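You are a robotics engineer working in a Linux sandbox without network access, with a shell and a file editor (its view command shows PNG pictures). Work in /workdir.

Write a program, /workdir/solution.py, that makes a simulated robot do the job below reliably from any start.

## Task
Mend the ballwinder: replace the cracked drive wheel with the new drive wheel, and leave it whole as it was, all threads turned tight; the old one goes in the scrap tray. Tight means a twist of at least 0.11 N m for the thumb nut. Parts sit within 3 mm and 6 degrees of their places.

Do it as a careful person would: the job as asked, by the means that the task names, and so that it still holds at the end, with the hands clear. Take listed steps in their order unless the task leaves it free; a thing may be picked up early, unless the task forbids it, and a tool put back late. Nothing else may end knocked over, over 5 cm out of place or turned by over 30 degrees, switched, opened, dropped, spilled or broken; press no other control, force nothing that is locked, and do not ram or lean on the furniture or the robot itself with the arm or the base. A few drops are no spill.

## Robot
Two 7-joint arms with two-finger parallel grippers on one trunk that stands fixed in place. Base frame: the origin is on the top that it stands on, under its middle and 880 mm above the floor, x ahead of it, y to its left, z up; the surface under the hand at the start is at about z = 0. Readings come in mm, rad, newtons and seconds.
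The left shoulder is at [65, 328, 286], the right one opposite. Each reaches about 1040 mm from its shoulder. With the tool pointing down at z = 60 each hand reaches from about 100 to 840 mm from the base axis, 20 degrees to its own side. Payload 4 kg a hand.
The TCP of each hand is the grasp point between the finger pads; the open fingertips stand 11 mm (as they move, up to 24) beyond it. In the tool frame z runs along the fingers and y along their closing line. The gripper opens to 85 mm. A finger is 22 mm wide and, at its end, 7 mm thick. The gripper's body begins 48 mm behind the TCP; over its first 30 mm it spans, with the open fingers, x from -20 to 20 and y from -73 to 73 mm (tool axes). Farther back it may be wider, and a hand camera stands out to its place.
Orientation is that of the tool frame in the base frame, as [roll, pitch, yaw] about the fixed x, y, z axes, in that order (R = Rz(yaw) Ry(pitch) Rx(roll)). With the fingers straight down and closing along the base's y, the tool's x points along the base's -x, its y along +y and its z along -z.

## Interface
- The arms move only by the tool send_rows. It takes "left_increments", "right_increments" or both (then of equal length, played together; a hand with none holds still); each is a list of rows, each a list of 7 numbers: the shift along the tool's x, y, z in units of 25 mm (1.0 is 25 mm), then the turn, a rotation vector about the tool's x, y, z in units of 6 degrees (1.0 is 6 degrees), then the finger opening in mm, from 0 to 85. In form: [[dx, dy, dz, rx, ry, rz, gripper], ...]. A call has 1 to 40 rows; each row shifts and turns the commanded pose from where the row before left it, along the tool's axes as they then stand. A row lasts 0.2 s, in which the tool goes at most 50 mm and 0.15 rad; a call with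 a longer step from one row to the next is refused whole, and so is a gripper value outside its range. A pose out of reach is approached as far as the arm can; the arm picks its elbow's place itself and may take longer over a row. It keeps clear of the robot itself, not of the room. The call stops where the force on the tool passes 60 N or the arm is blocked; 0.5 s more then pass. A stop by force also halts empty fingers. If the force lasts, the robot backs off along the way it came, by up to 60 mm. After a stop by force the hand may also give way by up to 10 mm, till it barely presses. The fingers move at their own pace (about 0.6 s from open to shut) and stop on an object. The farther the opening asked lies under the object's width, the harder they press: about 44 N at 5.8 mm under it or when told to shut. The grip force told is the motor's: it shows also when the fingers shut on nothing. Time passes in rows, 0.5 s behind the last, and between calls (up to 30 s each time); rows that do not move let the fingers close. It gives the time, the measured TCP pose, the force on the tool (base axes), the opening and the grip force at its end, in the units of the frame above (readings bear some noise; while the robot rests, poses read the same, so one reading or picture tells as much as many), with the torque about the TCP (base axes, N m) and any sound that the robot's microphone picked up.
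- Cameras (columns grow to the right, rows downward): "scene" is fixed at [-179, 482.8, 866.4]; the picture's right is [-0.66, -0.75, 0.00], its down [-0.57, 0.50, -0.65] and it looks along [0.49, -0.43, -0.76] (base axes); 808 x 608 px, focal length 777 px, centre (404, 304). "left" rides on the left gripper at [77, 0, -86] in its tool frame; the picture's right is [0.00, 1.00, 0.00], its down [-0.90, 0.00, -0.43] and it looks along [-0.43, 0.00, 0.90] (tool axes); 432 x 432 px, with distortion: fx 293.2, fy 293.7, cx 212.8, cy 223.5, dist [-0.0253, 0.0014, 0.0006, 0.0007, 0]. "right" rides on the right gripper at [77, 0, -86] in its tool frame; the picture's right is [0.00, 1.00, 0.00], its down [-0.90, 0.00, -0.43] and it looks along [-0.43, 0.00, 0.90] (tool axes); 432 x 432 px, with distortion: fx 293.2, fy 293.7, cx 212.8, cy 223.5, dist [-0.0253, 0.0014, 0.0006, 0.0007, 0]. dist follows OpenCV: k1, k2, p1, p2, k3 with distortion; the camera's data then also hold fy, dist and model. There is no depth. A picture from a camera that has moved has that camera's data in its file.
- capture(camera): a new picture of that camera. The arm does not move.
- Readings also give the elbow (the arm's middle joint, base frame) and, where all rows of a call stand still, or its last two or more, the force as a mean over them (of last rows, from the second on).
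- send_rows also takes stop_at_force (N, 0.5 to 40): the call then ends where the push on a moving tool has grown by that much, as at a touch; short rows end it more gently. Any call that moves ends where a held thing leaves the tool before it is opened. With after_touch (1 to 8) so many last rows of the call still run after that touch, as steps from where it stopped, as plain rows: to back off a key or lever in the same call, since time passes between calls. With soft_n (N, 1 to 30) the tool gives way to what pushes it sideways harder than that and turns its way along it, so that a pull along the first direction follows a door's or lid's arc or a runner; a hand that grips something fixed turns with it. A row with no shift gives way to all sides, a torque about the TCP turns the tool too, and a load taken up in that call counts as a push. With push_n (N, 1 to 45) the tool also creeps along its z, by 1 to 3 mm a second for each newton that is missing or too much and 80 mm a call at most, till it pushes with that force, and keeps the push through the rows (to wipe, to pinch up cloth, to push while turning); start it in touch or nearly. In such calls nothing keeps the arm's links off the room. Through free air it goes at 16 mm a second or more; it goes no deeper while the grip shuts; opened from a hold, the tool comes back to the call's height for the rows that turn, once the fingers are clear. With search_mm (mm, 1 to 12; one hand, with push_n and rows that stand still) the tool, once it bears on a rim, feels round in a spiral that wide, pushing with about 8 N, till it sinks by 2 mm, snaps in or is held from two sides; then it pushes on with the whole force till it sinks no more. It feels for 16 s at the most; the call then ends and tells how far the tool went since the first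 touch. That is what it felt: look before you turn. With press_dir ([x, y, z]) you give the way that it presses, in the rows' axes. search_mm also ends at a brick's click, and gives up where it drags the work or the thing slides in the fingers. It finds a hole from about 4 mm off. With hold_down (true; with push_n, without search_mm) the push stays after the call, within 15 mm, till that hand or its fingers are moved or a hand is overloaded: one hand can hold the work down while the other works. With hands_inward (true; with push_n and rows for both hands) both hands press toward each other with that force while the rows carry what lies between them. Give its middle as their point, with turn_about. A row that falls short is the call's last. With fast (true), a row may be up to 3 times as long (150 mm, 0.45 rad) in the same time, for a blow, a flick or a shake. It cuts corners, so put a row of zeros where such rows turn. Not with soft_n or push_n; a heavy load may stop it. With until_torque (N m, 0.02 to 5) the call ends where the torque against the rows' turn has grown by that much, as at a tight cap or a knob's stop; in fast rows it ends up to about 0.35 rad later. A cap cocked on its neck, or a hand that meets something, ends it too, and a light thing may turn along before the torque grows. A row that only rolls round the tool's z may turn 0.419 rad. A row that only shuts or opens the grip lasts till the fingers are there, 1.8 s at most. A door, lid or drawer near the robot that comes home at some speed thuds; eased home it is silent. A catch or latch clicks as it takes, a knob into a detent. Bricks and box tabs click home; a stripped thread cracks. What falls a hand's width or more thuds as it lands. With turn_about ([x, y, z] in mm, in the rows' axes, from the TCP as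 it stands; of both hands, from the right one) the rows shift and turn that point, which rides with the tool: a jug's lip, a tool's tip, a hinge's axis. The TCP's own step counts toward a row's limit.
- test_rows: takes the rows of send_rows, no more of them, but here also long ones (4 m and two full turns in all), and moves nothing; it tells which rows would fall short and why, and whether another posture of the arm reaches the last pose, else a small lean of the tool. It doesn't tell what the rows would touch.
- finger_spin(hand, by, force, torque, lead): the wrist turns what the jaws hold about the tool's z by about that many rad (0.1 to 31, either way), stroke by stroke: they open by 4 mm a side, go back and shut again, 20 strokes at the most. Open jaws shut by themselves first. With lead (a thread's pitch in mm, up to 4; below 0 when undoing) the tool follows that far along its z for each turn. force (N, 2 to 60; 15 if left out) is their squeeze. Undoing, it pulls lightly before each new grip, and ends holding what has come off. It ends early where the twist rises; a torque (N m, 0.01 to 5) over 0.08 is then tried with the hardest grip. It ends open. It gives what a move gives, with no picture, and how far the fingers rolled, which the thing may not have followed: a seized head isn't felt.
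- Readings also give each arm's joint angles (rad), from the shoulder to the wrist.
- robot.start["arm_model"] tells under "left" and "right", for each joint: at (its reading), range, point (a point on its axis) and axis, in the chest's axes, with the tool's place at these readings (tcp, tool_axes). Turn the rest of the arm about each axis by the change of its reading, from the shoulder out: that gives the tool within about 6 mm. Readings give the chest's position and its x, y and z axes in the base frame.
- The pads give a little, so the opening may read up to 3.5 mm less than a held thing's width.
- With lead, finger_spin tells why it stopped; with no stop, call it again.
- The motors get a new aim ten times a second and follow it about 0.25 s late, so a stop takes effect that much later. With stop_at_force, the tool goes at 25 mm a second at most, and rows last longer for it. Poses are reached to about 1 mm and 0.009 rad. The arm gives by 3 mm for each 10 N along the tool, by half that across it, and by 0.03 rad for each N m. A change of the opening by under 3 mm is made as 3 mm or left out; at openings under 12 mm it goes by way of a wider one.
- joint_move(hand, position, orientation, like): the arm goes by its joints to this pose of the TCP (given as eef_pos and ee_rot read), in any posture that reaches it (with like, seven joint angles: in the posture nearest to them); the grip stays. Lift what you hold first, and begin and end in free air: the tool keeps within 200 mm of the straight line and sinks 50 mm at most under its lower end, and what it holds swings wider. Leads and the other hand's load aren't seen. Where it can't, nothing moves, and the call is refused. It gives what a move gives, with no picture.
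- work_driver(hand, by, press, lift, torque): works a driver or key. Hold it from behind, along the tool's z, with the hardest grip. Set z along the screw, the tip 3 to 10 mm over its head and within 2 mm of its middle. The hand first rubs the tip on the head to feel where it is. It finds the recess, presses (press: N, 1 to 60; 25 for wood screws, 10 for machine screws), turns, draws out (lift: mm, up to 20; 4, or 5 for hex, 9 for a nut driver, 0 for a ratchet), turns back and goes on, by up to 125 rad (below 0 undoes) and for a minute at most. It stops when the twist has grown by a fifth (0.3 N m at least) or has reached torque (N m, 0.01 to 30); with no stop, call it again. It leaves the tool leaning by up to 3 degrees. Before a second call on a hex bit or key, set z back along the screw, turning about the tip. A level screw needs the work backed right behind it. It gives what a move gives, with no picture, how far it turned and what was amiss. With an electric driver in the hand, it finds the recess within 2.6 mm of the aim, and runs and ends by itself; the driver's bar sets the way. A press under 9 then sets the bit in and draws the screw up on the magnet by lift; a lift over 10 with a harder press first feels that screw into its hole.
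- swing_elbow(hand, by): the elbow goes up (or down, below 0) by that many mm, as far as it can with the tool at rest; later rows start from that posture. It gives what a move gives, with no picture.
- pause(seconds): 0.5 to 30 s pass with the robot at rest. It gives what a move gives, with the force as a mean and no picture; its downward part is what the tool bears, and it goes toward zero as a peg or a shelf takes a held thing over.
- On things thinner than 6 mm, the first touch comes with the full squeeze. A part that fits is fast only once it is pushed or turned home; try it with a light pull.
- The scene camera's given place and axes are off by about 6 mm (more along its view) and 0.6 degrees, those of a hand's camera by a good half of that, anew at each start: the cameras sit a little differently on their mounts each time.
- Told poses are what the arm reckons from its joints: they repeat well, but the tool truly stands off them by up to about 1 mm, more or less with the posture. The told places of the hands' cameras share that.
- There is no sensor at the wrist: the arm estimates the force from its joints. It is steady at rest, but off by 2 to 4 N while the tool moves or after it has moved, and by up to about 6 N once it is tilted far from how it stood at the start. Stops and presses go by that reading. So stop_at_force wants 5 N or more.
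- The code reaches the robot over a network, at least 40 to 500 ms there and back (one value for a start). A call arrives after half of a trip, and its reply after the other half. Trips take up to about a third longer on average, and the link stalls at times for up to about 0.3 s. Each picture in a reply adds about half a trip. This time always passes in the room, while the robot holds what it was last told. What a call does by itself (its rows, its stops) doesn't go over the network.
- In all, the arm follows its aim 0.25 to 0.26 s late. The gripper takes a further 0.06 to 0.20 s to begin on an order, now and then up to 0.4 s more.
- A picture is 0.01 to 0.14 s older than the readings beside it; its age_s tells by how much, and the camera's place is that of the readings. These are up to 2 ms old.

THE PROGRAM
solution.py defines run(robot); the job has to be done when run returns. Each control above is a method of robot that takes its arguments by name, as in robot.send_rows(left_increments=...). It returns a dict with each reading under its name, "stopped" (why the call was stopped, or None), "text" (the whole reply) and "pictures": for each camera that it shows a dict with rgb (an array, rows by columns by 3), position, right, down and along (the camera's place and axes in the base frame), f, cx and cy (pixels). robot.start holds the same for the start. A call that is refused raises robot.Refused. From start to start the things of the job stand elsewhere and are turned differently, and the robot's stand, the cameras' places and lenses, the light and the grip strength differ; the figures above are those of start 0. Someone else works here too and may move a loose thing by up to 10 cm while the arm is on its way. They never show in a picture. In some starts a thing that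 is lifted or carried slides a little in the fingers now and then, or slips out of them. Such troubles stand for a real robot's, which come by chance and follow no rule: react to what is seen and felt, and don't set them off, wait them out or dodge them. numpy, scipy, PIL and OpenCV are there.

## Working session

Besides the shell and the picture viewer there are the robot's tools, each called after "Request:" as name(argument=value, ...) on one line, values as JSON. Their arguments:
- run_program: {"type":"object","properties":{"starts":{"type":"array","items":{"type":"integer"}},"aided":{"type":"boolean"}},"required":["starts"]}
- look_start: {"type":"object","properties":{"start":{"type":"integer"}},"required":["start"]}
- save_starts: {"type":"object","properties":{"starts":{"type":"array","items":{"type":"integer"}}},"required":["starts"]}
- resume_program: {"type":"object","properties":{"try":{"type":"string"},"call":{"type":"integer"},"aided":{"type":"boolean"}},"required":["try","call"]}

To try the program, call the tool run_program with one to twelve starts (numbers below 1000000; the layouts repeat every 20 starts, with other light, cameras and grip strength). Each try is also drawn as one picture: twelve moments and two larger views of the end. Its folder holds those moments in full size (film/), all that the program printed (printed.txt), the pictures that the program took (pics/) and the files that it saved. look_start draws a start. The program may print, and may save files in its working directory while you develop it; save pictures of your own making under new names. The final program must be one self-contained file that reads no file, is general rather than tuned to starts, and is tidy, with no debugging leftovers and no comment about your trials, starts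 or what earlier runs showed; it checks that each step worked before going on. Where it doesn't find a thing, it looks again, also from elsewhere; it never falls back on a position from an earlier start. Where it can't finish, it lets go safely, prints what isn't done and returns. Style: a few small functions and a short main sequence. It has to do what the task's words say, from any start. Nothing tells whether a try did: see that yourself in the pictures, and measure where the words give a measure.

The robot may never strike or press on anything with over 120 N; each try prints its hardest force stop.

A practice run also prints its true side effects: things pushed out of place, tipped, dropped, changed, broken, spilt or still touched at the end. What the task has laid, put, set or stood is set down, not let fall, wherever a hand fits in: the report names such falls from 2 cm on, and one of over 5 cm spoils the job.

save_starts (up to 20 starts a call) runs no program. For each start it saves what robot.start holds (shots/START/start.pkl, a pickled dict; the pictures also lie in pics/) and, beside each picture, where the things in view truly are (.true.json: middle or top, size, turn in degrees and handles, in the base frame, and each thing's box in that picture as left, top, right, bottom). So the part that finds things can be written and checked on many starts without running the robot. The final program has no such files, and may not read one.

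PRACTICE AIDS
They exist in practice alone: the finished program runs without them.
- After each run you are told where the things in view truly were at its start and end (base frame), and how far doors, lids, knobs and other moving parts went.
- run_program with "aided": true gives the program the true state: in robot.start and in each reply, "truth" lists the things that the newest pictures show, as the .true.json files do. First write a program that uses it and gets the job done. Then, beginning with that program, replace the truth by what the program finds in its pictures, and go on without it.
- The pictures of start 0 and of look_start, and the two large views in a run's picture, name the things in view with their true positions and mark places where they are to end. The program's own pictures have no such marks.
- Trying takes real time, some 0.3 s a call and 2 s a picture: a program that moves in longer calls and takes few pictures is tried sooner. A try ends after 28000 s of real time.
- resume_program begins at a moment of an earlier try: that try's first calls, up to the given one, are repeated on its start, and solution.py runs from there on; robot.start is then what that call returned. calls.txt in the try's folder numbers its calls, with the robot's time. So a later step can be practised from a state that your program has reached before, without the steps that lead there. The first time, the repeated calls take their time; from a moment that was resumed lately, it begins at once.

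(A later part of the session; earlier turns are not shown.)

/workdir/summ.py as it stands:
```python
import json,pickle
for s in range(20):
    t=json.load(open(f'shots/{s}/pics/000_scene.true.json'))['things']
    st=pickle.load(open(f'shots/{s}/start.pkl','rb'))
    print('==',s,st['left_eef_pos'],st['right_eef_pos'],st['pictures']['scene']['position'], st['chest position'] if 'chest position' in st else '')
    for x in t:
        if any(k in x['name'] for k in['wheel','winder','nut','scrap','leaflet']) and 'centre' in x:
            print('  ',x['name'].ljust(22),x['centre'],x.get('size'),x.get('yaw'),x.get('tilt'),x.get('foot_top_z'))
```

View /workdir/my/all0.png

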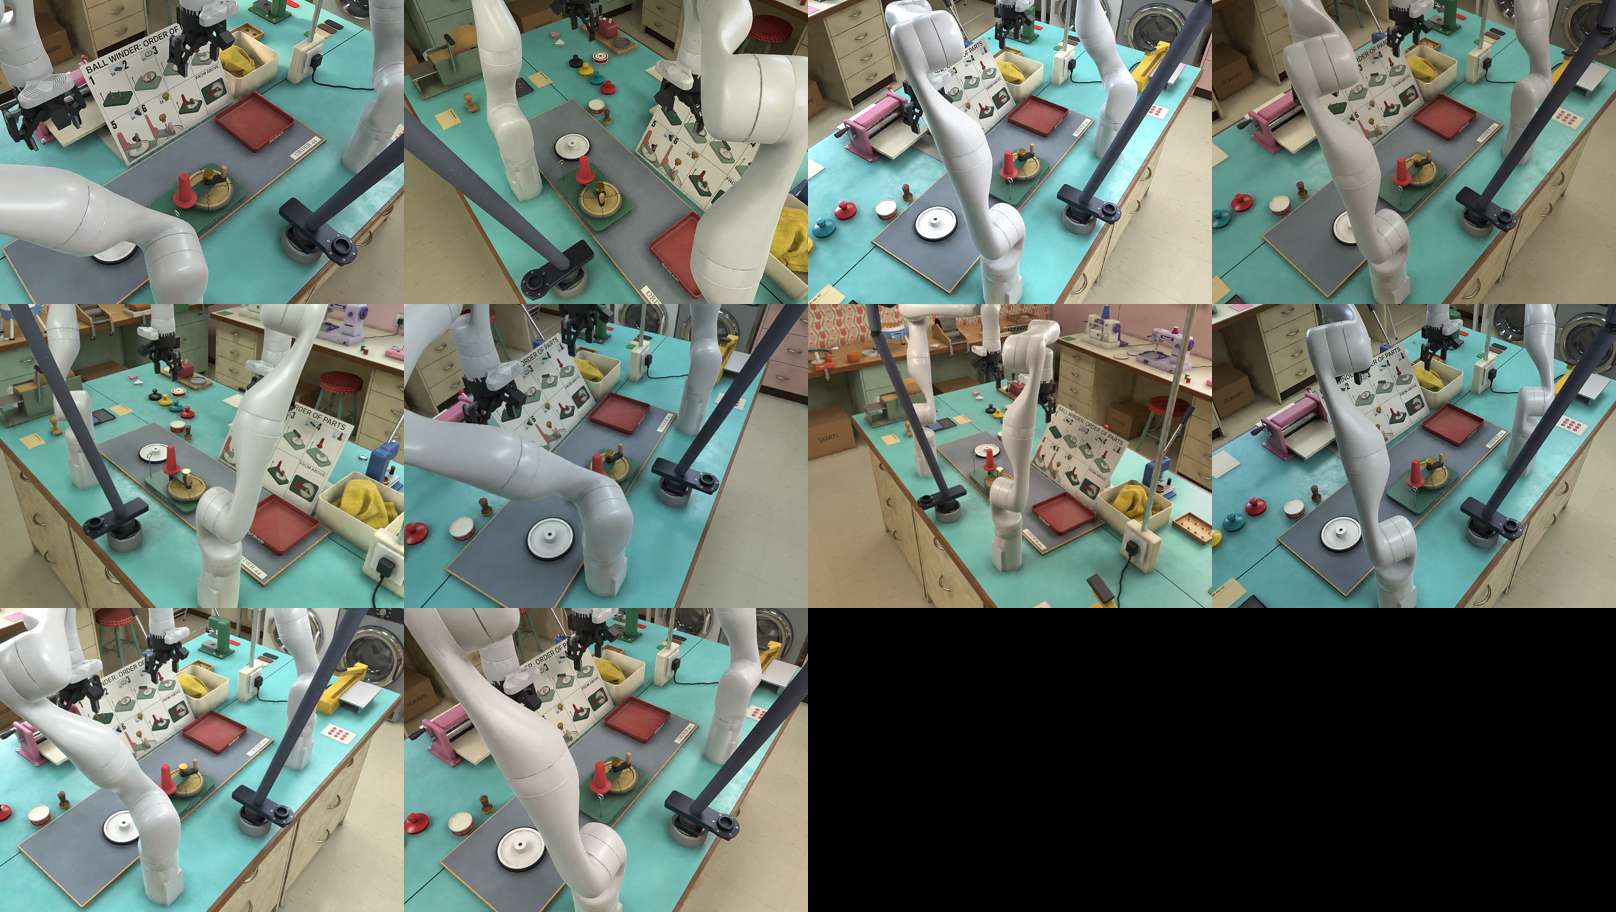

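View /workdir/my/leaf.png

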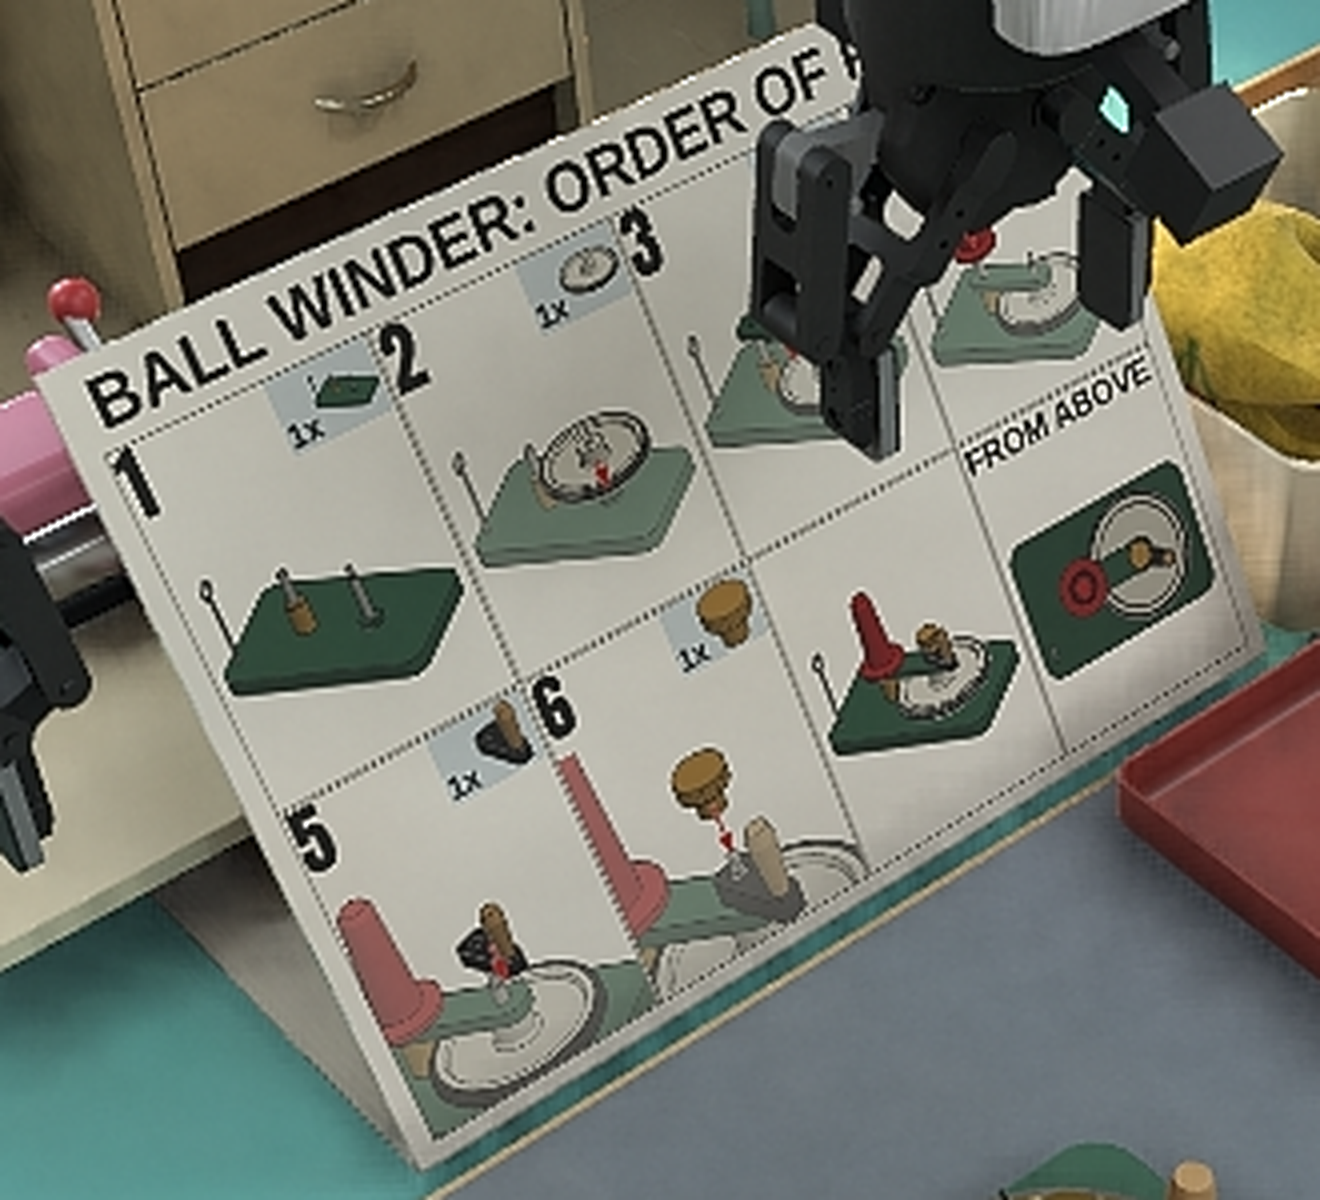

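View /workdir/my/wind.png

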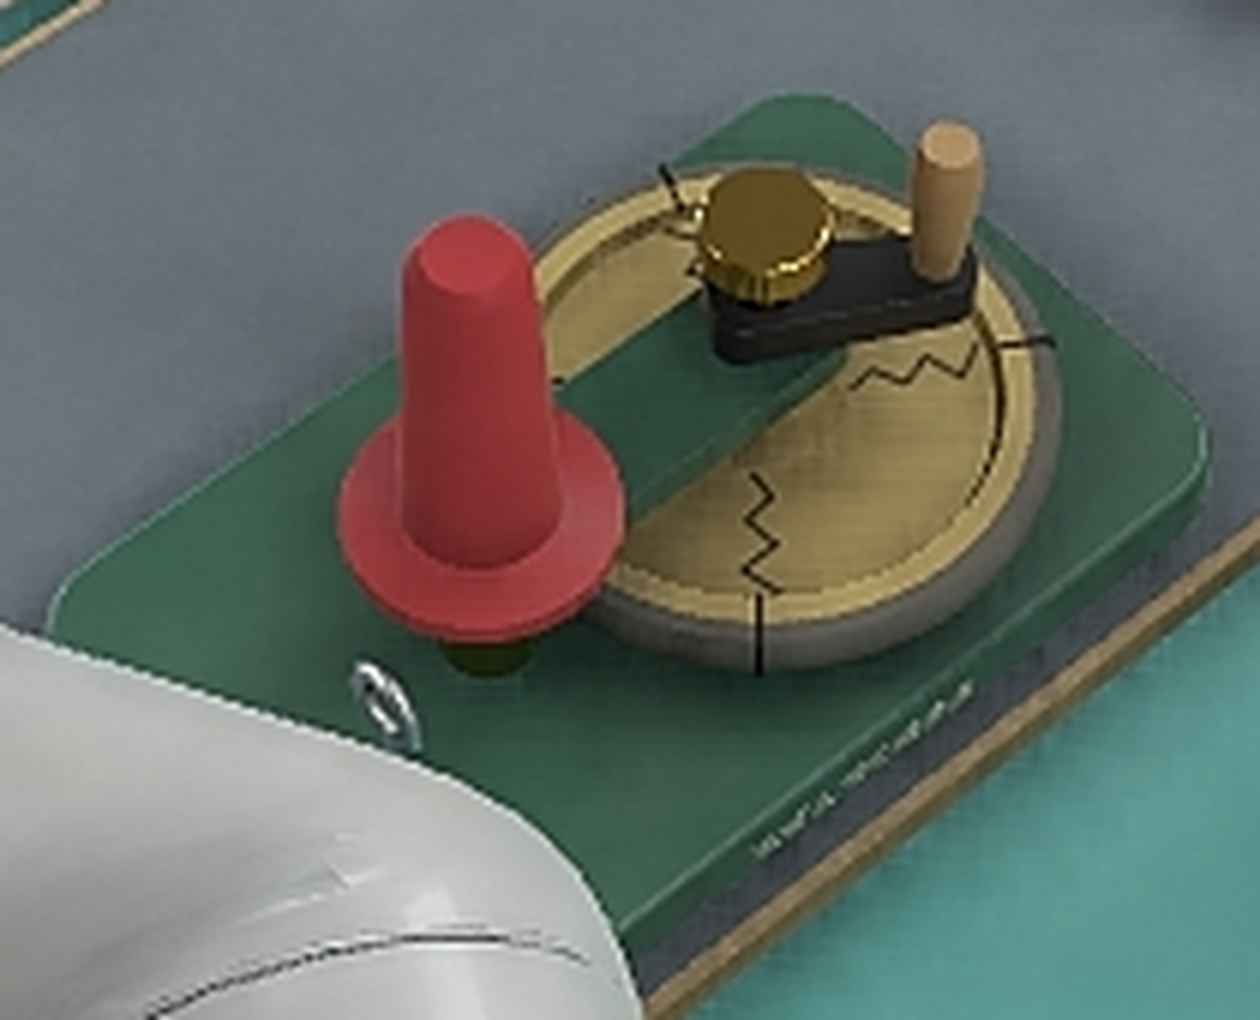

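```bash
cd /workdir; python3 summ.py > my/summ.txt; grep -E "==|drive wheel|crank|leaflet|scrap" my/summ.txt | cut -c1-100 | sed -n '66,200p'; grep -E "cone|bridge|base" my/summ.txt | awk '{print $1,$2,$6,$7,$8,$9,$10,$11,$12}' | sort | uniq -c
```

```text
   scrap tray             [360.0, -255.0, 25.0] [180.0, 180.0, 26.0] -90.0 0 [12.0, 38.0]
== 11 [375.1, 267.3, 353.5] [454.1, -75.4, 353.8] [-350.9  796.5  989.4] [-0.1, -0.1, 285.7]
   drive wheel            [309.0, 307.0, 25.0] [130.0, 130.0, 26.0] -34.0 0 [12.0, 38.0]
   winder crank           [246.0, 14.0, 99.0] [58.0, 24.0, 50.0] -120.0 3 [73.0, 126.0]
   cracked drive wheel    [254.0, 30.0, 51.0] [130.0, 130.0, 26.0] -90.0 0 [38.0, 64.0]
   leaflet                [592.0, -68.0, 133.0] [420.0, 193.0, 265.0] -90.0 0 [0.0, 265.0]
   scrap tray             [360.0, -255.0, 25.0] [180.0, 180.0, 26.0] -90.0 0 [12.0, 38.0]
== 12 [322.4, 194.2, 379.5] [358.7, -112.8, 363.3] [ -786.6 -1150.6   714.7] [-0.1, -0.1, 286.0]
   drive wheel            [357.0, 353.0, 25.0] [130.0, 130.0, 26.0] -36.0 0 [12.0, 38.0]
   winder crank           [246.0, 14.0, 99.0] [58.0, 24.0, 50.0] -120.0 3 [73.0, 126.0]
   cracked drive wheel    [254.0, 30.0, 51.0] [130.0, 130.0, 26.0] -90.0 0 [38.0, 64.0]
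   leaflet                [597.0, -68.0, 133.0] [420.0, 193.0, 265.0] -91.0 0 [0.0, 265.0]
   scrap tray             [360.0, -255.0, 25.0] [180.0, 180.0, 26.0] -90.0 0 [12.0, 38.0]
== 13 [461.3, 287.0, 337.1] [444.7, -116.3, 317.5] [-257.7  605.2  716.9] [-0.0, 0.2, 285.8]
   drive wheel            [324.0, 327.0, 25.0] [130.0, 130.0, 26.0] 38.0 0 [12.0, 38.0]
   winder crank           [246.0, 14.0, 99.0] [58.0, 24.0, 50.0] -120.0 3 [73.0, 126.0]
   cracked drive wheel    [254.0, 30.0, 51.0] [130.0, 130.0, 26.0] -90.0 0 [38.0, 64.0]
   leaflet                [580.0, -78.0, 133.0] [420.0, 193.0, 265.0] -90.0 0 [0.0, 265.0]
   scrap tray             [360.0, -255.0, 25.0] [180.0, 180.0, 26.0] -90.0 0 [12.0, 38.0]
== 14 [458.5, 530.0, 317.7] [376.2, 7.0, 281.1] [ -6.1 986.7 463.2] [-0.1, 0.1, 286.0]
   drive wheel            [354.0, 433.0, 25.0] [130.0, 130.0, 26.0] 93.0 0 [12.0, 38.0]
   winder crank           [246.0, 64.0, 99.0] [58.0, 24.0, 50.0] -120.0 3 [73.0, 126.0]
   cracked drive wheel    [254.0, 80.0, 51.0] [130.0, 130.0, 26.0] -90.0 0 [38.0, 64.0]
   leaflet                [580.0, -28.0, 133.0] [420.0, 193.0, 265.0] -90.0 0 [0.0, 265.0]
   scrap tray             [360.0, -205.0, 25.0] [180.0, 180.0, 26.0] -90.0 0 [12.0, 38.0]
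== 15 [461.2, 287.6, 274.5] [447.3, -107.1, 292.2] [-124.5 -378.4  914.7] [0.2, 0.1, 285.8]
   drive wheel            [348.0, 329.0, 25.0] [130.0, 130.0, 26.0] -72.0 0 [12.0, 38.0]
   winder crank           [246.0, 14.0, 99.0] [58.0, 24.0, 50.0] -120.0 3 [73.0, 126.0]
   cracked drive wheel    [254.0, 30.0, 51.0] [130.0, 130.0, 26.0] -90.0 0 [38.0, 64.0]
   leaflet                [595.0, -73.0, 133.0] [420.0, 193.0, 265.0] -92.0 0 [0.0, 265.0]
   scrap tray             [360.0, -255.0, 25.0] [180.0, 180.0, 26.0] -90.0 0 [12.0, 38.0]
== 16 [391.0, 241.9, 352.9] [368.1, -75.6, 372.7] [ -3.7 777.6 677.3] [-0.1, -0.1, 285.9]
   drive wheel            [330.0, 335.0, 25.0] [130.0, 130.0, 26.0] -131.0 0 [12.0, 38.0]
   winder crank           [246.0, 14.0, 99.0] [58.0, 24.0, 50.0] -120.0 3 [73.0, 126.0]
   cracked drive wheel    [254.0, 30.0, 51.0] [130.0, 130.0, 26.0] -90.0 0 [38.0, 64.0]
   leaflet                [602.0, -70.0, 133.0] [420.0, 193.0, 265.0] -91.0 0 [0.0, 265.0]
   scrap tray             [360.0, -255.0, 25.0] [180.0, 180.0, 26.0] -90.0 0 [12.0, 38.0]
== 17 [451.3, 303.6, 373.2] [436.6, -142.5, 284.0] [-168.6  579.3  805.2] [0.0, -0.2, 285.7]
   drive wheel            [357.0, 321.0, 25.0] [130.0, 130.0, 26.0] 150.0 0 [12.0, 38.0]
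   winder crank           [246.0, 14.0, 99.0] [58.0, 24.0, 50.0] -120.0 3 [73.0, 126.0]
   cracked drive wheel    [254.0, 30.0, 51.0] [130.0, 130.0, 26.0] -90.0 0 [38.0, 64.0]
   leaflet                [580.0, -78.0, 133.0] [420.0, 193.0, 265.0] -90.0 0 [0.0, 265.0]
   scrap tray             [360.0, -255.0, 25.0] [180.0, 180.0, 26.0] -90.0 0 [12.0, 38.0]
== 18 [493.4, 333.5, 317.2] [440.0, -133.7, 346.4] [-442.3 1038.7 1303.5] [0.0, 0.0, 285.8]
   drive wheel            [290.0, 306.0, 25.0] [130.0, 130.0, 26.0] -70.0 0 [12.0, 38.0]
   winder crank           [246.0, 14.0, 99.0] [58.0, 24.0, 50.0] -120.0 3 [73.0, 126.0]
   cracked drive wheel    [254.0, 30.0, 51.0] [130.0, 130.0, 26.0] -90.0 0 [38.0, 64.0]
   leaflet                [580.0, -78.0, 133.0] [420.0, 193.0, 265.0] -90.0 0 [0.0, 265.0]
   scrap tray             [360.0, -255.0, 25.0] [180.0, 180.0, 26.0] -90.0 0 [12.0, 38.0]
== 19 [452.9, 300.9, 320.7] [454.2, -71.9, 294.1] [-444.3  785.5  911.2] [-0.1, -0.0, 285.8]
   drive wheel            [275.0, 293.0, 25.0] [130.0, 130.0, 26.0] 153.0 0 [12.0, 38.0]
   winder crank           [246.0, 14.0, 99.0] [58.0, 24.0, 50.0] -120.0 3 [73.0, 126.0]
   cracked drive wheel    [254.0, 30.0, 51.0] [130.0, 130.0, 26.0] -90.0 0 [38.0, 64.0]
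   leaflet                [580.0, -78.0, 133.0] [420.0, 193.0, 265.0] -90.0 0 [0.0, 265.0]
   scrap tray             [360.0, -255.0, 25.0] [180.0, 180.0, 26.0] -90.0 0 [12.0, 38.0]
     19 ballwinder base [230.0, 144.0, 119.0] -90.0 0 [12.0, 131.0]
     20 winder bridge [113.0, 32.0, 10.0] -90.0 0 [64.0, 74.0]
     20 winder cone [58.0, 55.0, 90.0] -90.0 0 [74.0, 164.0]
```

View /workdir/my/all1.png

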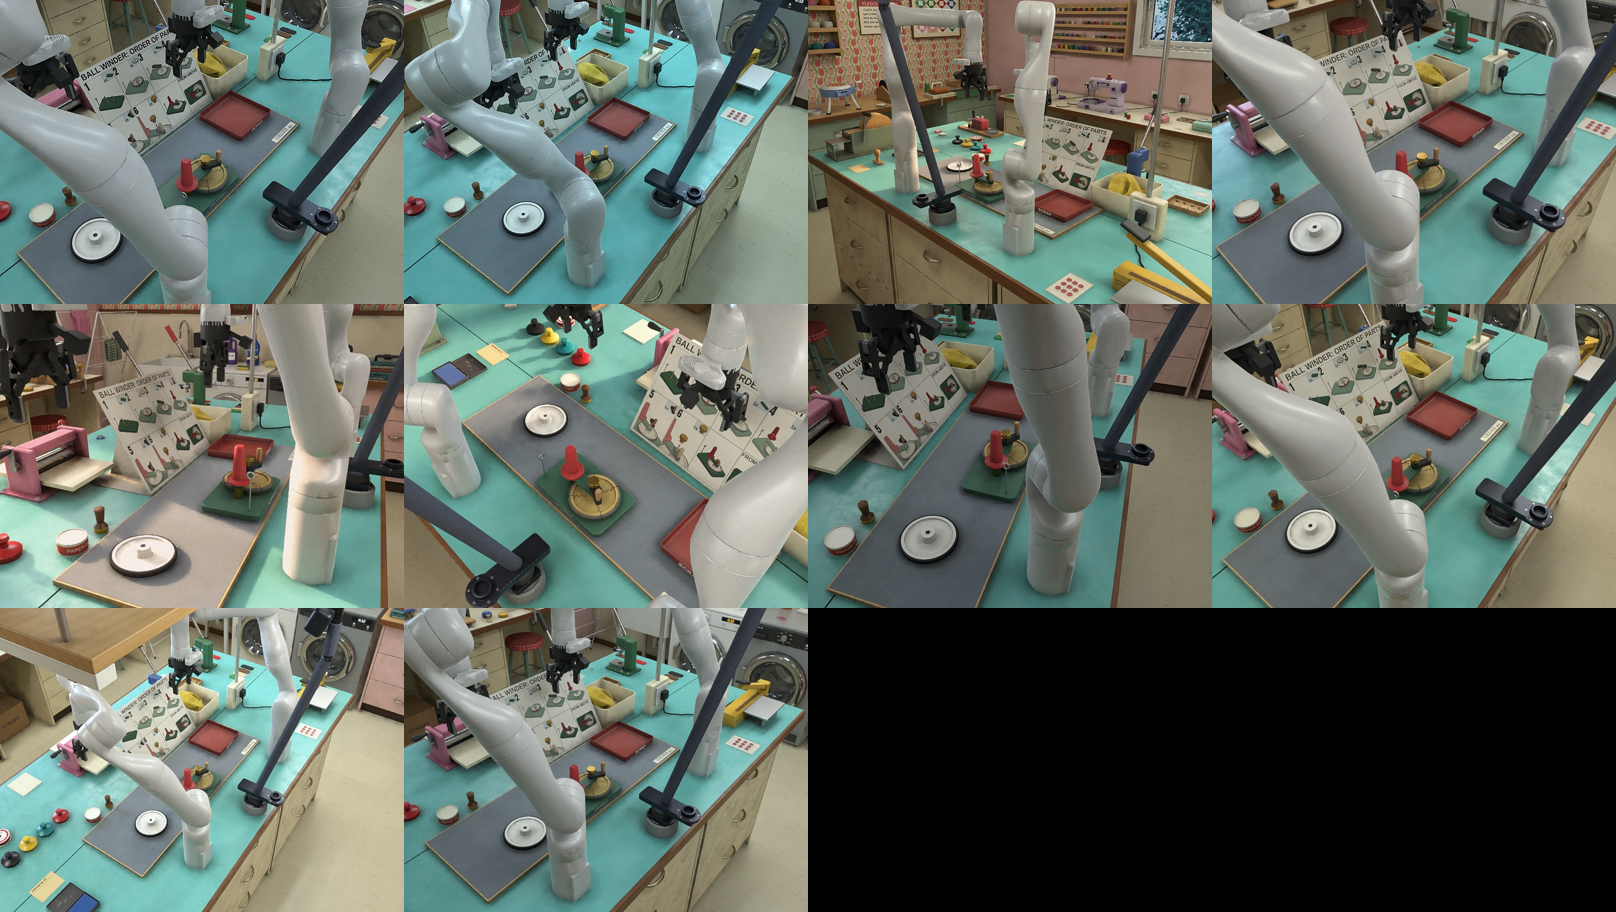

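```bash
cd /workdir; cat > lib0.py <<'E'
import numpy as np, pickle, cv2, time
from scipy.spatial.transform import Rotation as Rot
np.set_printoptions(precision=2, suppress=True, linewidth=160)
def down(yaw_deg, tilt_deg=0.0):
    R = np.diag([-1., 1., -1.])
    return Rot.from_euler('z', yaw_deg, degrees=True).as_matrix() @ R @ Rot.from_euler('y', tilt_deg, degrees=True).as_matrix()
class B:
    def __init__(s, robot):
        s.r = robot; s.last = robot.start; s.grip = {h: min(85., robot.start[h+'_gripper_width']) for h in ('left','right')}; s.n = 0
    def pose(s, h):
        return np.array(s.last[h+'_eef_pos'], float), Rot.from_euler('xyz', s.last[h+'_ee_rot']).as_matrix()
    def rows(s, h, p, R, step=40., turn=0.14, grip=None, p0=None, R0=None):
        if p0 is None: p0, R0 = s.pose(h)
        if R is None: R = R0
        p = np.array(p, float)
        rv = Rot.from_matrix(R0.T @ R).as_rotvec()
        n = max(1, int(np.ceil(max(np.linalg.norm(p-p0)/step, np.linalg.norm(rv)/turn))))
        out = []
        g = s.grip[h] if grip is None else grip
        s.grip[h] = g
        for i in range(n):
            Ri = R0 @ Rot.from_rotvec(rv*i/n).as_matrix()
            out.append(list(Ri.T @ (p-p0)/n/25) + list(np.degrees(rv/n)/6) + [g])
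        return [[float(v) for v in r] for r in out]
    def show(s, h, tag=''):
        l = s.last
        print(tag, 't', l['time'], h, l[h+'_eef_pos'], l[h+'_ee_rot'], 'F', l[h+'_contact_force'], 'T', l[h+'_ft_torque'], 'w', l[h+'_gripper_width'], l[h+'_gripper_force'], 'j', l[h+'_joint angles'], 'stop', l['stopped'])
    def send(s, h, rows, **kw):
        for i in range(0, len(rows), 40):
            s.last = s.r.send_rows(**{h+'_increments': rows[i:i+40]}, **kw)
            if s.last['stopped']: break
        s.show(h)
        return s.last
    def go(s, h, p, R=None, step=40., turn=0.14, grip=None, **kw):
        return s.send(h, s.rows(h, p, R, step, turn, grip), **kw)
    def fingers(s, h, g, n=1):
        s.grip[h] = g
        return s.send(h, [[0,0,0,0,0,0,g]]*n)
    def cap(s, cam, name):
        r = s.r.capture(camera=cam); s.last = r
        pic = r['pictures'][cam]
        pickle.dump(r, open(f'{name}.pkl','wb'))
        return pic
    def truth(s, name):
        for t in s.last.get('truth', []) or s.r.start['truth']:
            if t['name']==name and 'centre' in t: return np.array(t['centre'])
E
cat > ex1.py <<'E'
def run(robot):
    b = B(robot)
    print(robot.start.keys())
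    sp = np.array([254., 80., 0])
    def view(h, target, yaw, tilt, dist, name):
        R = down(yaw, tilt)
        al = R @ np.array([-0.43, 0, 0.90]); 
        cam = np.array(target) - al*dist
        p = cam - R @ np.array([77, 0, -86.])
        print('goal', p)
        r = b.go(h, p, R)
        print(r.keys(), list(r.get('pictures', {}).keys()))
        b.cap(h, name)
        print(b.last['text'])
    view('right', [560,-28,140], 0, -30, 330, 'leaf')
    view('right', sp+[0,0,80], 0, 0, 260, 'a')
    view('right', sp+[0,0,80], 0, 20, 200, 'b')
    view('right', sp+[0,0,80], 90, 0, 200, 'c')
    view('right', sp+[0,0,80], 90, -35, 200, 'd')
    b.go('right', sp+[0,0,300], down(90))
    view('right', sp+[0,0,80], 0, -35, 220, 'e')
    b.go('right', sp+[0,-100,300], down(0))
    view('left', [307,340,30], 0, 0, 170, 'f')
    view('left', [307,340,30], 0, 25, 140, 'g')
    view('left', [307,340,30], -60, -35, 190, 'h')
E
cat lib0.py ex1.py > solution.py
```

```text
(no output)
```

Request:
run_program(starts=[0], aided=true)

```text
start 0: the program crashed; ended at 2 s after 2 calls; force stops 0; side effects: none; picture: runs/002_start0/film.png
truly, at the start (base frame, mm): drive wheel middle [307.0, 340.0, 25.0], turned -8.0 degrees; winder bridge middle [254.0, 118.0, 69.0], turned -90.0 degrees; winder crank middle [246.0, 64.0, 99.0], turned -120.0 degrees; winder cone middle [254.0, 157.0, 119.0], turned -90.0 degrees; thumb nut middle [254.0, 80.0, 99.0], turned -90.0 degrees; cracked drive wheel middle [254.0, 80.0, 51.0], turned -90.0 degrees; scrap tray top [360.0, -205.0, 16.0], turned -90.0 degrees; paste dauber middle [500.0, 370.0, 30.0], turned 90.0 degrees; leaflet middle [580.0, -28.0, 133.0], turned -90.0 degrees; paste pot middle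 [510.0, 450.0, 15.0], turned -90.0 degrees; winder repair board middle [320.0, 115.0, 6.0], turned -90.0 degrees; ballwinder base middle [254.0, 115.0, 71.0], turned -90.0 degrees; scrap tray middle [360.0, -205.0, 25.0], turned -90.0 degrees; pattern weight middle [620.0, 520.0, 23.0], turned 90.0 degrees; card embosser crank middle [790.0, 338.0, 115.0], turned to 0.0 degrees (shut 0.0, open 360.0); pattern weight middle [620.0, 600.0, 23.0], turned 90.0 degrees
truly, at the end (base frame, mm): drive wheel middle [307.0, 340.0, 25.0], turned -8.0 degrees; winder bridge middle [254.0, 118.0, 69.0], turned -90.0 degrees; winder crank middle [246.0, 64.0, 99.0], turned -120.0 degrees; winder cone middle [254.0, 157.0, 119.0], turned -90.0 degrees; thumb nut middle [254.0, 80.0, 99.0], turned -90.0 degrees; cracked drive wheel middle [254.0, 80.0, 51.0], turned -90.0 degrees; scrap tray top [360.0, -205.0, 16.0], turned -90.0 degrees; leaflet middle [580.0, -28.0, 133.0], turned -90.0 degrees; paste dauber middle [500.0, 370.0, 30.0], turned 90.0 degrees; paste pot middle [510.0, 450.0, 15.0], turned -90.0 degrees; scrap tray middle [360.0, -205.0, 25.0], turned -90.0 degrees; winder repair board middle [320.0, 115.0, 6.0], turned -90.0 degrees; ballwinder base middle [254.0, 115.0, 71.0], turned -90.0 degrees; pattern weight middle [620.0, 520.0, 23.0], turned 90.0 degrees; card embosser crank middle [790.0, 338.0, 115.0], turned to 0.0 degrees (shut 0.0, open 360.0); pattern weight middle [620.0, 600.0, 23.0], turned 90.0 degrees
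truly, parts that move: card embosser crank turns from 0 (shut) to 360 (open) degrees: 0 at the start, 0 to 0 on the way, 0 at the end
dict_keys(['stopped', 'text', 'time', 'left_eef_pos', 'left_ee_rot', 'left_contact_force', 'left_ft_torque', 'left_gripper_width', 'left_gripper_force', 'left_joint angles', 'left_elbow', 'right_eef_pos', 'right_ee_rot', 'right_contact_force', 'right_ft_torque', 'right_gripper_width', 'right_gripper_force', 'right_joint angles', 'right_elbow', 'chest position', 'chest axes', 'truth', 'pictures', 'arm_model'])
goal [398.29 -28.   290.28]
 t 1.4 right [398.4, -27.8, 290.7] [3.14, 0.518, 3.141] F [-1.1, -0.3, -0.1] T [0.13, -0.02, 0.24] w 85.3 0.1 j [1.045, 0.173, 0.033, 1.861, 0.56, 0.897, 1.817] stop None
dict_keys(['stopped', 'text', 'time', 'left_eef_pos', 'left_ee_rot', 'left_contact_force', 'left_ft_torque', 'left_gripper_width', 'left_gripper_force', 'left_joint angles', 'left_elbow', 'right_eef_pos', 'right_ee_rot', 'right_contact_force', 'right_ft_torque', 'right_gripper_width', 'right_gripper_force', 'right_joint angles', 'right_elbow', "right joints allow a turn about the tool's z of", 'chest position', 'chest axes', 'truth', 'pictures']) []
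taken
goal [219.2  80.  228. ]
Traceback (most recent call last):
  File "solution.py", line 62, in run
    view('right', sp+[0,0,80], 0, 0, 260, 'a')
    ~~~~^^^^^^^^^^^^^^^^^^^^^^^^^^^^^^^^^^^^^^
  File "solution.py", line 57, in view
    r = b.go(h, p, R)
  File "solution.py", line 35, in go
    return s.send(h, s.rows(h, p, R, step, turn, grip), **kw)
                     ~~~~~~^^^^^^^^^^^^^^^^^^^^^^^^^^^
  File "solution.py", line 13, in rows
    if p0 is None: p0, R0 = s.pose(h)
                            ~~~~~~^^^
  File "solution.py", line 11, in pose
    return np.array(s.last[h+'_eef_pos'], float), Rot.from_euler('xyz', s.last[h+'_ee_rot']).as_matrix()
                    ~~~~~~^^^^^^^^^^^^^^
KeyError: 'right_eef_pos'
```

```bash
cd /workdir; sed -i "s/r = s.r.capture(camera=cam); s.last = r/r = s.r.capture(camera=cam); r = dict(s.last, **r)/" lib0.py; sed -i "s/print(r.keys(), list(r.get('pictures', {}).keys()))/pass/; s/print(b.last\['text'\])/print(b.last['text'] if name=='a' else '')/" ex1.py; cat lib0.py ex1.py > solution.py; ls runs/002_start0 runs/002_start0/*; cat runs/002_start0/calls.txt
```

```text
runs/002_start0/calls.txt
runs/002_start0/film.png
runs/002_start0/leaf.pkl
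runs/002_start0/printed.txt
runs/002_start0/solution.py

runs/002_start0:
calls.txt
film
film.png
leaf.pkl
pics
printed.txt
solution.py

runs/002_start0/film:
00_0s.png
01_0s.png
02_0s.png
03_0s.png
04_0s.png
05_0s.png
06_2s.png
07_2s.png
08_2s.png
09_2s.png
10_2s.png
11_2s.png

runs/002_start0/pics:
000_left.json
000_left.png
000_right.json
000_right.png
000_scene.json
000_scene.png
002_right.json
002_right.png
1 1.4 s send_rows
2 1.5 s capture
```

Request:
run_program(starts=[0], aided=true)

```text
start 0: the program ran to its end; ended at 24 s after 20 calls; force stops 0; side effects: none; picture: runs/003_start0/film.png
truly, at the start (base frame, mm): drive wheel middle [307.0, 340.0, 25.0], turned -8.0 degrees; winder bridge middle [254.0, 118.0, 69.0], turned -90.0 degrees; winder crank middle [246.0, 64.0, 99.0], turned -120.0 degrees; winder cone middle [254.0, 157.0, 119.0], turned -90.0 degrees; thumb nut middle [254.0, 80.0, 99.0], turned -90.0 degrees; cracked drive wheel middle [254.0, 80.0, 51.0], turned -90.0 degrees; scrap tray top [360.0, -205.0, 16.0], turned -90.0 degrees; paste dauber middle [500.0, 370.0, 30.0], turned 90.0 degrees; leaflet middle [580.0, -28.0, 133.0], turned -90.0 degrees; paste pot middle [510.0, 450.0, 15.0], turned -90.0 degrees; winder repair board middle [320.0, 115.0, 6.0], turned -90.0 degrees; ballwinder base middle [254.0, 115.0, 71.0], turned -90.0 degrees; scrap tray middle [360.0, -205.0, 25.0], turned -90.0 degrees; pattern weight middle [620.0, 520.0, 23.0], turned 90.0 degrees; card embosser crank middle [790.0, 338.0, 115.0], turned to 0.0 degrees (shut 0.0, open 360.0); pattern weight middle [620.0, 600.0, 23.0], turned 90.0 degrees
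truly, at the end (base frame, mm): drive wheel middle [274.0, 406.0, 25.0], turned -7.0 degrees; winder bridge middle [254.0, 118.0, 69.0], turned -90.0 degrees; winder crank middle [246.0, 64.0, 99.0], turned -120.0 degrees; winder cone middle [254.0, 157.0, 119.0], turned -90.0 degrees; thumb nut middle [254.0, 80.0, 99.0], turned -90.0 degrees; cracked drive wheel middle [254.0, 80.0, 51.0], turned -90.0 degrees; scrap tray top [360.0, -205.0, 16.0], turned -90.0 degrees; paste dauber middle [500.0, 370.0, 30.0], turned 90.0 degrees; ballwinder base middle [254.0, 115.0, 71.0], turned -90.0 degrees; winder repair board middle [320.0, 115.0, 6.0], turned -90.0 degrees; scrap tray middle [360.0, -205.0, 25.0], turned -90.0 degrees; leaflet middle [580.0, -28.0, 133.0], turned -90.0 degrees
truly, parts that move: card embosser crank turns from 0 (shut) to 360 (open) degrees: 0 at the start, 0 to 0 on the way, 0 at the end
8.1, 347.9, 307.6]
left_ee_rot: [3.14, 0.002, 3.142]
left_contact_force: [0.0, 0.1, 0.0]
left_ft_torque: [-0.01, 0.0, 0.0]
left_gripper_width: 85.3
left_gripper_force: 0.1
left_joint angles: [2.0, -0.595, 1.452, 1.744, 0.595, 1.494, 2.519]
left_elbow: [166.2, 534.9, 638.0]
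right_eef_pos: [218.3, 78.6, 226.8]
right_ee_rot: [-3.135, 0.004, -3.136]
right_contact_force: [-0.7, -0.9, 0.0]
right_ft_torque: [0.0, -0.21, 0.04]
right_gripper_width: 85.3
right_gripper_force: 0.0
right_joint angles: [1.112, 0.391, -0.126, 1.642, 0.058, 1.117, 1.892]
right_elbow: [135.1, -189.0, 674.9]
right joints allow a turn about the tool's z of: [5.585, -2.094]
chest position: [-0.0, -0.0, 285.7]
chest axes: [[1.0, 0.0, 0.0], [0.0, 1.0, 0.0], [0.0, 0.0, 1.0]]
goal [277.69  80.   171.41]
 t 4.9 right [278.2, 80.1, 172.1] [3.136, -0.351, -3.14] F [-0.1, -0.1, -0.6] T [-0.03, -0.06, 0.12] w 85.3 0.1 j [0.801, 0.651, -0.162, 1.461, -0.197, 1.248, 2.285] stop None

goal [254.  71. 174.]
 t 8.1 right [254.0, 70.6, 173.9] [-3.14, -0.002, -1.567] F [-1.6, 0.5, 1.0] T [-0.02, -0.25, 0.0] w 85.3 0.1 j [0.531, 0.656, -0.942, 1.693, 0.588, 1.105, 3.065] stop None

goal [254.    18.71 151.84]
 t 10.0 right [253.9, 19.0, 151.8] [3.138, 0.611, -1.579] F [-1.4, 1.6, -0.2] T [-0.06, 0.02, -0.09] w 85.3 0.1 j [-0.059, 0.518, -1.037, 2.374, 1.211, 0.035, 2.695] stop None

 t 12.7 right [253.3, 79.9, 300.0] [3.14, 0.005, -1.571] F [-0.2, 1.2, 1.0] T [-0.25, -0.04, -0.06] w 85.3 0.0 j [0.419, 0.695, -1.347, 1.419, 0.675, 1.543, 2.991] stop None
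goal [175.34  80.   161.65]
 t 15.7 right [175.4, 79.2, 161.6] [3.14, 0.616, -3.141] F [-1.5, 0.6, 1.0] T [-0.32, -0.05, 0.19] w 85.3 0.0 j [1.501, 0.543, -0.312, 1.901, 0.892, 1.087, 0.777] stop None

 t 17.7 right [254.5, -18.8, 300.2] [-3.14, 0.0, -3.14] F [-1.2, 1.8, -1.5] T [-0.22, -0.18, 0.12] w 85.3 0.0 j [0.358, 0.241, -0.81, 1.688, 0.182, 1.292, 1.937] stop None
goal [310.9 340.   97. ]
 t 19.5 left [310.9, 339.8, 96.5] [-3.141, 0.002, 3.142] F [-1.2, -1.3, -1.8] T [0.03, -0.21, 0.14] w 85.3 0.0 j [2.107, -0.675, 1.791, 2.449, 1.0, 0.812, 2.068] stop None

goal [339.13 340.    59.15]
 t 21.2 left [338.7, 340.1, 59.7] [3.139, -0.44, -3.14] F [-0.6, -1.8, -0.9] T [0.04, 0.14, 0.25] w 85.3 0.0 j [2.388, -1.021, 2.026, 2.004, 0.792, 1.251, 2.316] stop None

goal [280.7  385.56  96.93]
 t 24.3 left [298.3, 373.4, 86.5] [-3.021, 0.326, 2.414] F [0.6, 0.2, -1.2] T [-0.26, 0.2, -0.01] w 85.3 0.1 j [1.676, -1.489, 1.192, 2.531, 1.216, 1.368, 2.784] stop None
```

```bash
cd /workdir; cat > mont.py <<'E'
import sys, pickle, cv2, numpy as np, glob
from PIL import Image
def mont(files, out, scale=2, cols=2, crop=None):
    ims=[]
    for f in files:
        im=Image.open(f).convert('RGB')
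        if crop: im=im.crop(crop)
        ims.append(im.resize((int(im.width*scale),int(im.height*scale)),Image.LANCZOS))
    w,h=max(i.width for i in ims),max(i.height for i in ims)
    W=Image.new('RGB',(w*cols,h*((len(ims)+cols-1)//cols)))
    for i,im in enumerate(ims): W.paste(im,(w*(i%cols),h*(i//cols)))
    W.save(out)
if __name__=='__main__':
    mont(sys.argv[4:], sys.argv[1], float(sys.argv[2]), int(sys.argv[3]))
E
ls runs/003_start0/pics/*.png; P=runs/003_start0/pics; python3 mont.py my/m1.png 2 2 $P/004_right.png $P/006_right.png $P/008_right.png $P/010_right.png;  python3 mont.py my/m2.png 2 2 $P/002_right.png $P/013_right.png $P/016_left.png $P/020_left.png
```

```text
runs/003_start0/pics/000_left.png
runs/003_start0/pics/000_right.png
runs/003_start0/pics/000_scene.png
runs/003_start0/pics/002_right.png
runs/003_start0/pics/004_right.png
runs/003_start0/pics/006_right.png
runs/003_start0/pics/009_right.png
runs/003_start0/pics/011_right.png
runs/003_start0/pics/015_right.png
runs/003_start0/pics/018_left.png
runs/003_start0/pics/021_left.png
runs/003_start0/pics/023_left.pngTraceback (most recent call last):
  File "/workdir/mont.py", line 14, in <module>
    mont(sys.argv[4:], sys.argv[1], float(sys.argv[2]), int(sys.argv[3]))
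    ~~~~^^^^^^^^^^^^^^^^^^^^^^^^^^^^^^^^^^^^^^^^^^^^^^^^^^^^^^^^^^^^^^^^^
  File "/workdir/mont.py", line 6, in mont
    im=Image.open(f).convert('RGB')
       ~~~~~~~~~~^^^
    fp = builtins.open(filename, "rb")
FileNotFoundError: [Errno 2] No such file or directory: 'runs/003_start0/pics/008_right.png'
Traceback (most recent call last):
  File "/workdir/mont.py", line 14, in <module>
    mont(sys.argv[4:], sys.argv[1], float(sys.argv[2]), int(sys.argv[3]))
    ~~~~^^^^^^^^^^^^^^^^^^^^^^^^^^^^^^^^^^^^^^^^^^^^^^^^^^^^^^^^^^^^^^^^^
  File "/workdir/mont.py", line 6, in mont
    im=Image.open(f).convert('RGB')
       ~~~~~~~~~~^^^
FileNotFoundError: [Errno 2] No such file or directory: 'runs/003_start0/pics/013_right.png'
```

View /workdir/my/m1.png

```text
The path /workdir/my/m1.png does not exist. Please provide a valid path.
```

View /workdir/my/m2.png

```text
The path /workdir/my/m2.png does not exist. Please provide a valid path.
```

```bash
cd /workdir; P=runs/003_start0/pics; python3 mont.py my/m1.png 2 2 $P/004_right.png $P/006_right.png $P/009_right.png $P/011_right.png;  python3 mont.py my/m2.png 2 2 $P/002_right.png $P/015_right.png $P/018_left.png $P/023_left.png
```

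```text
(no output)
```

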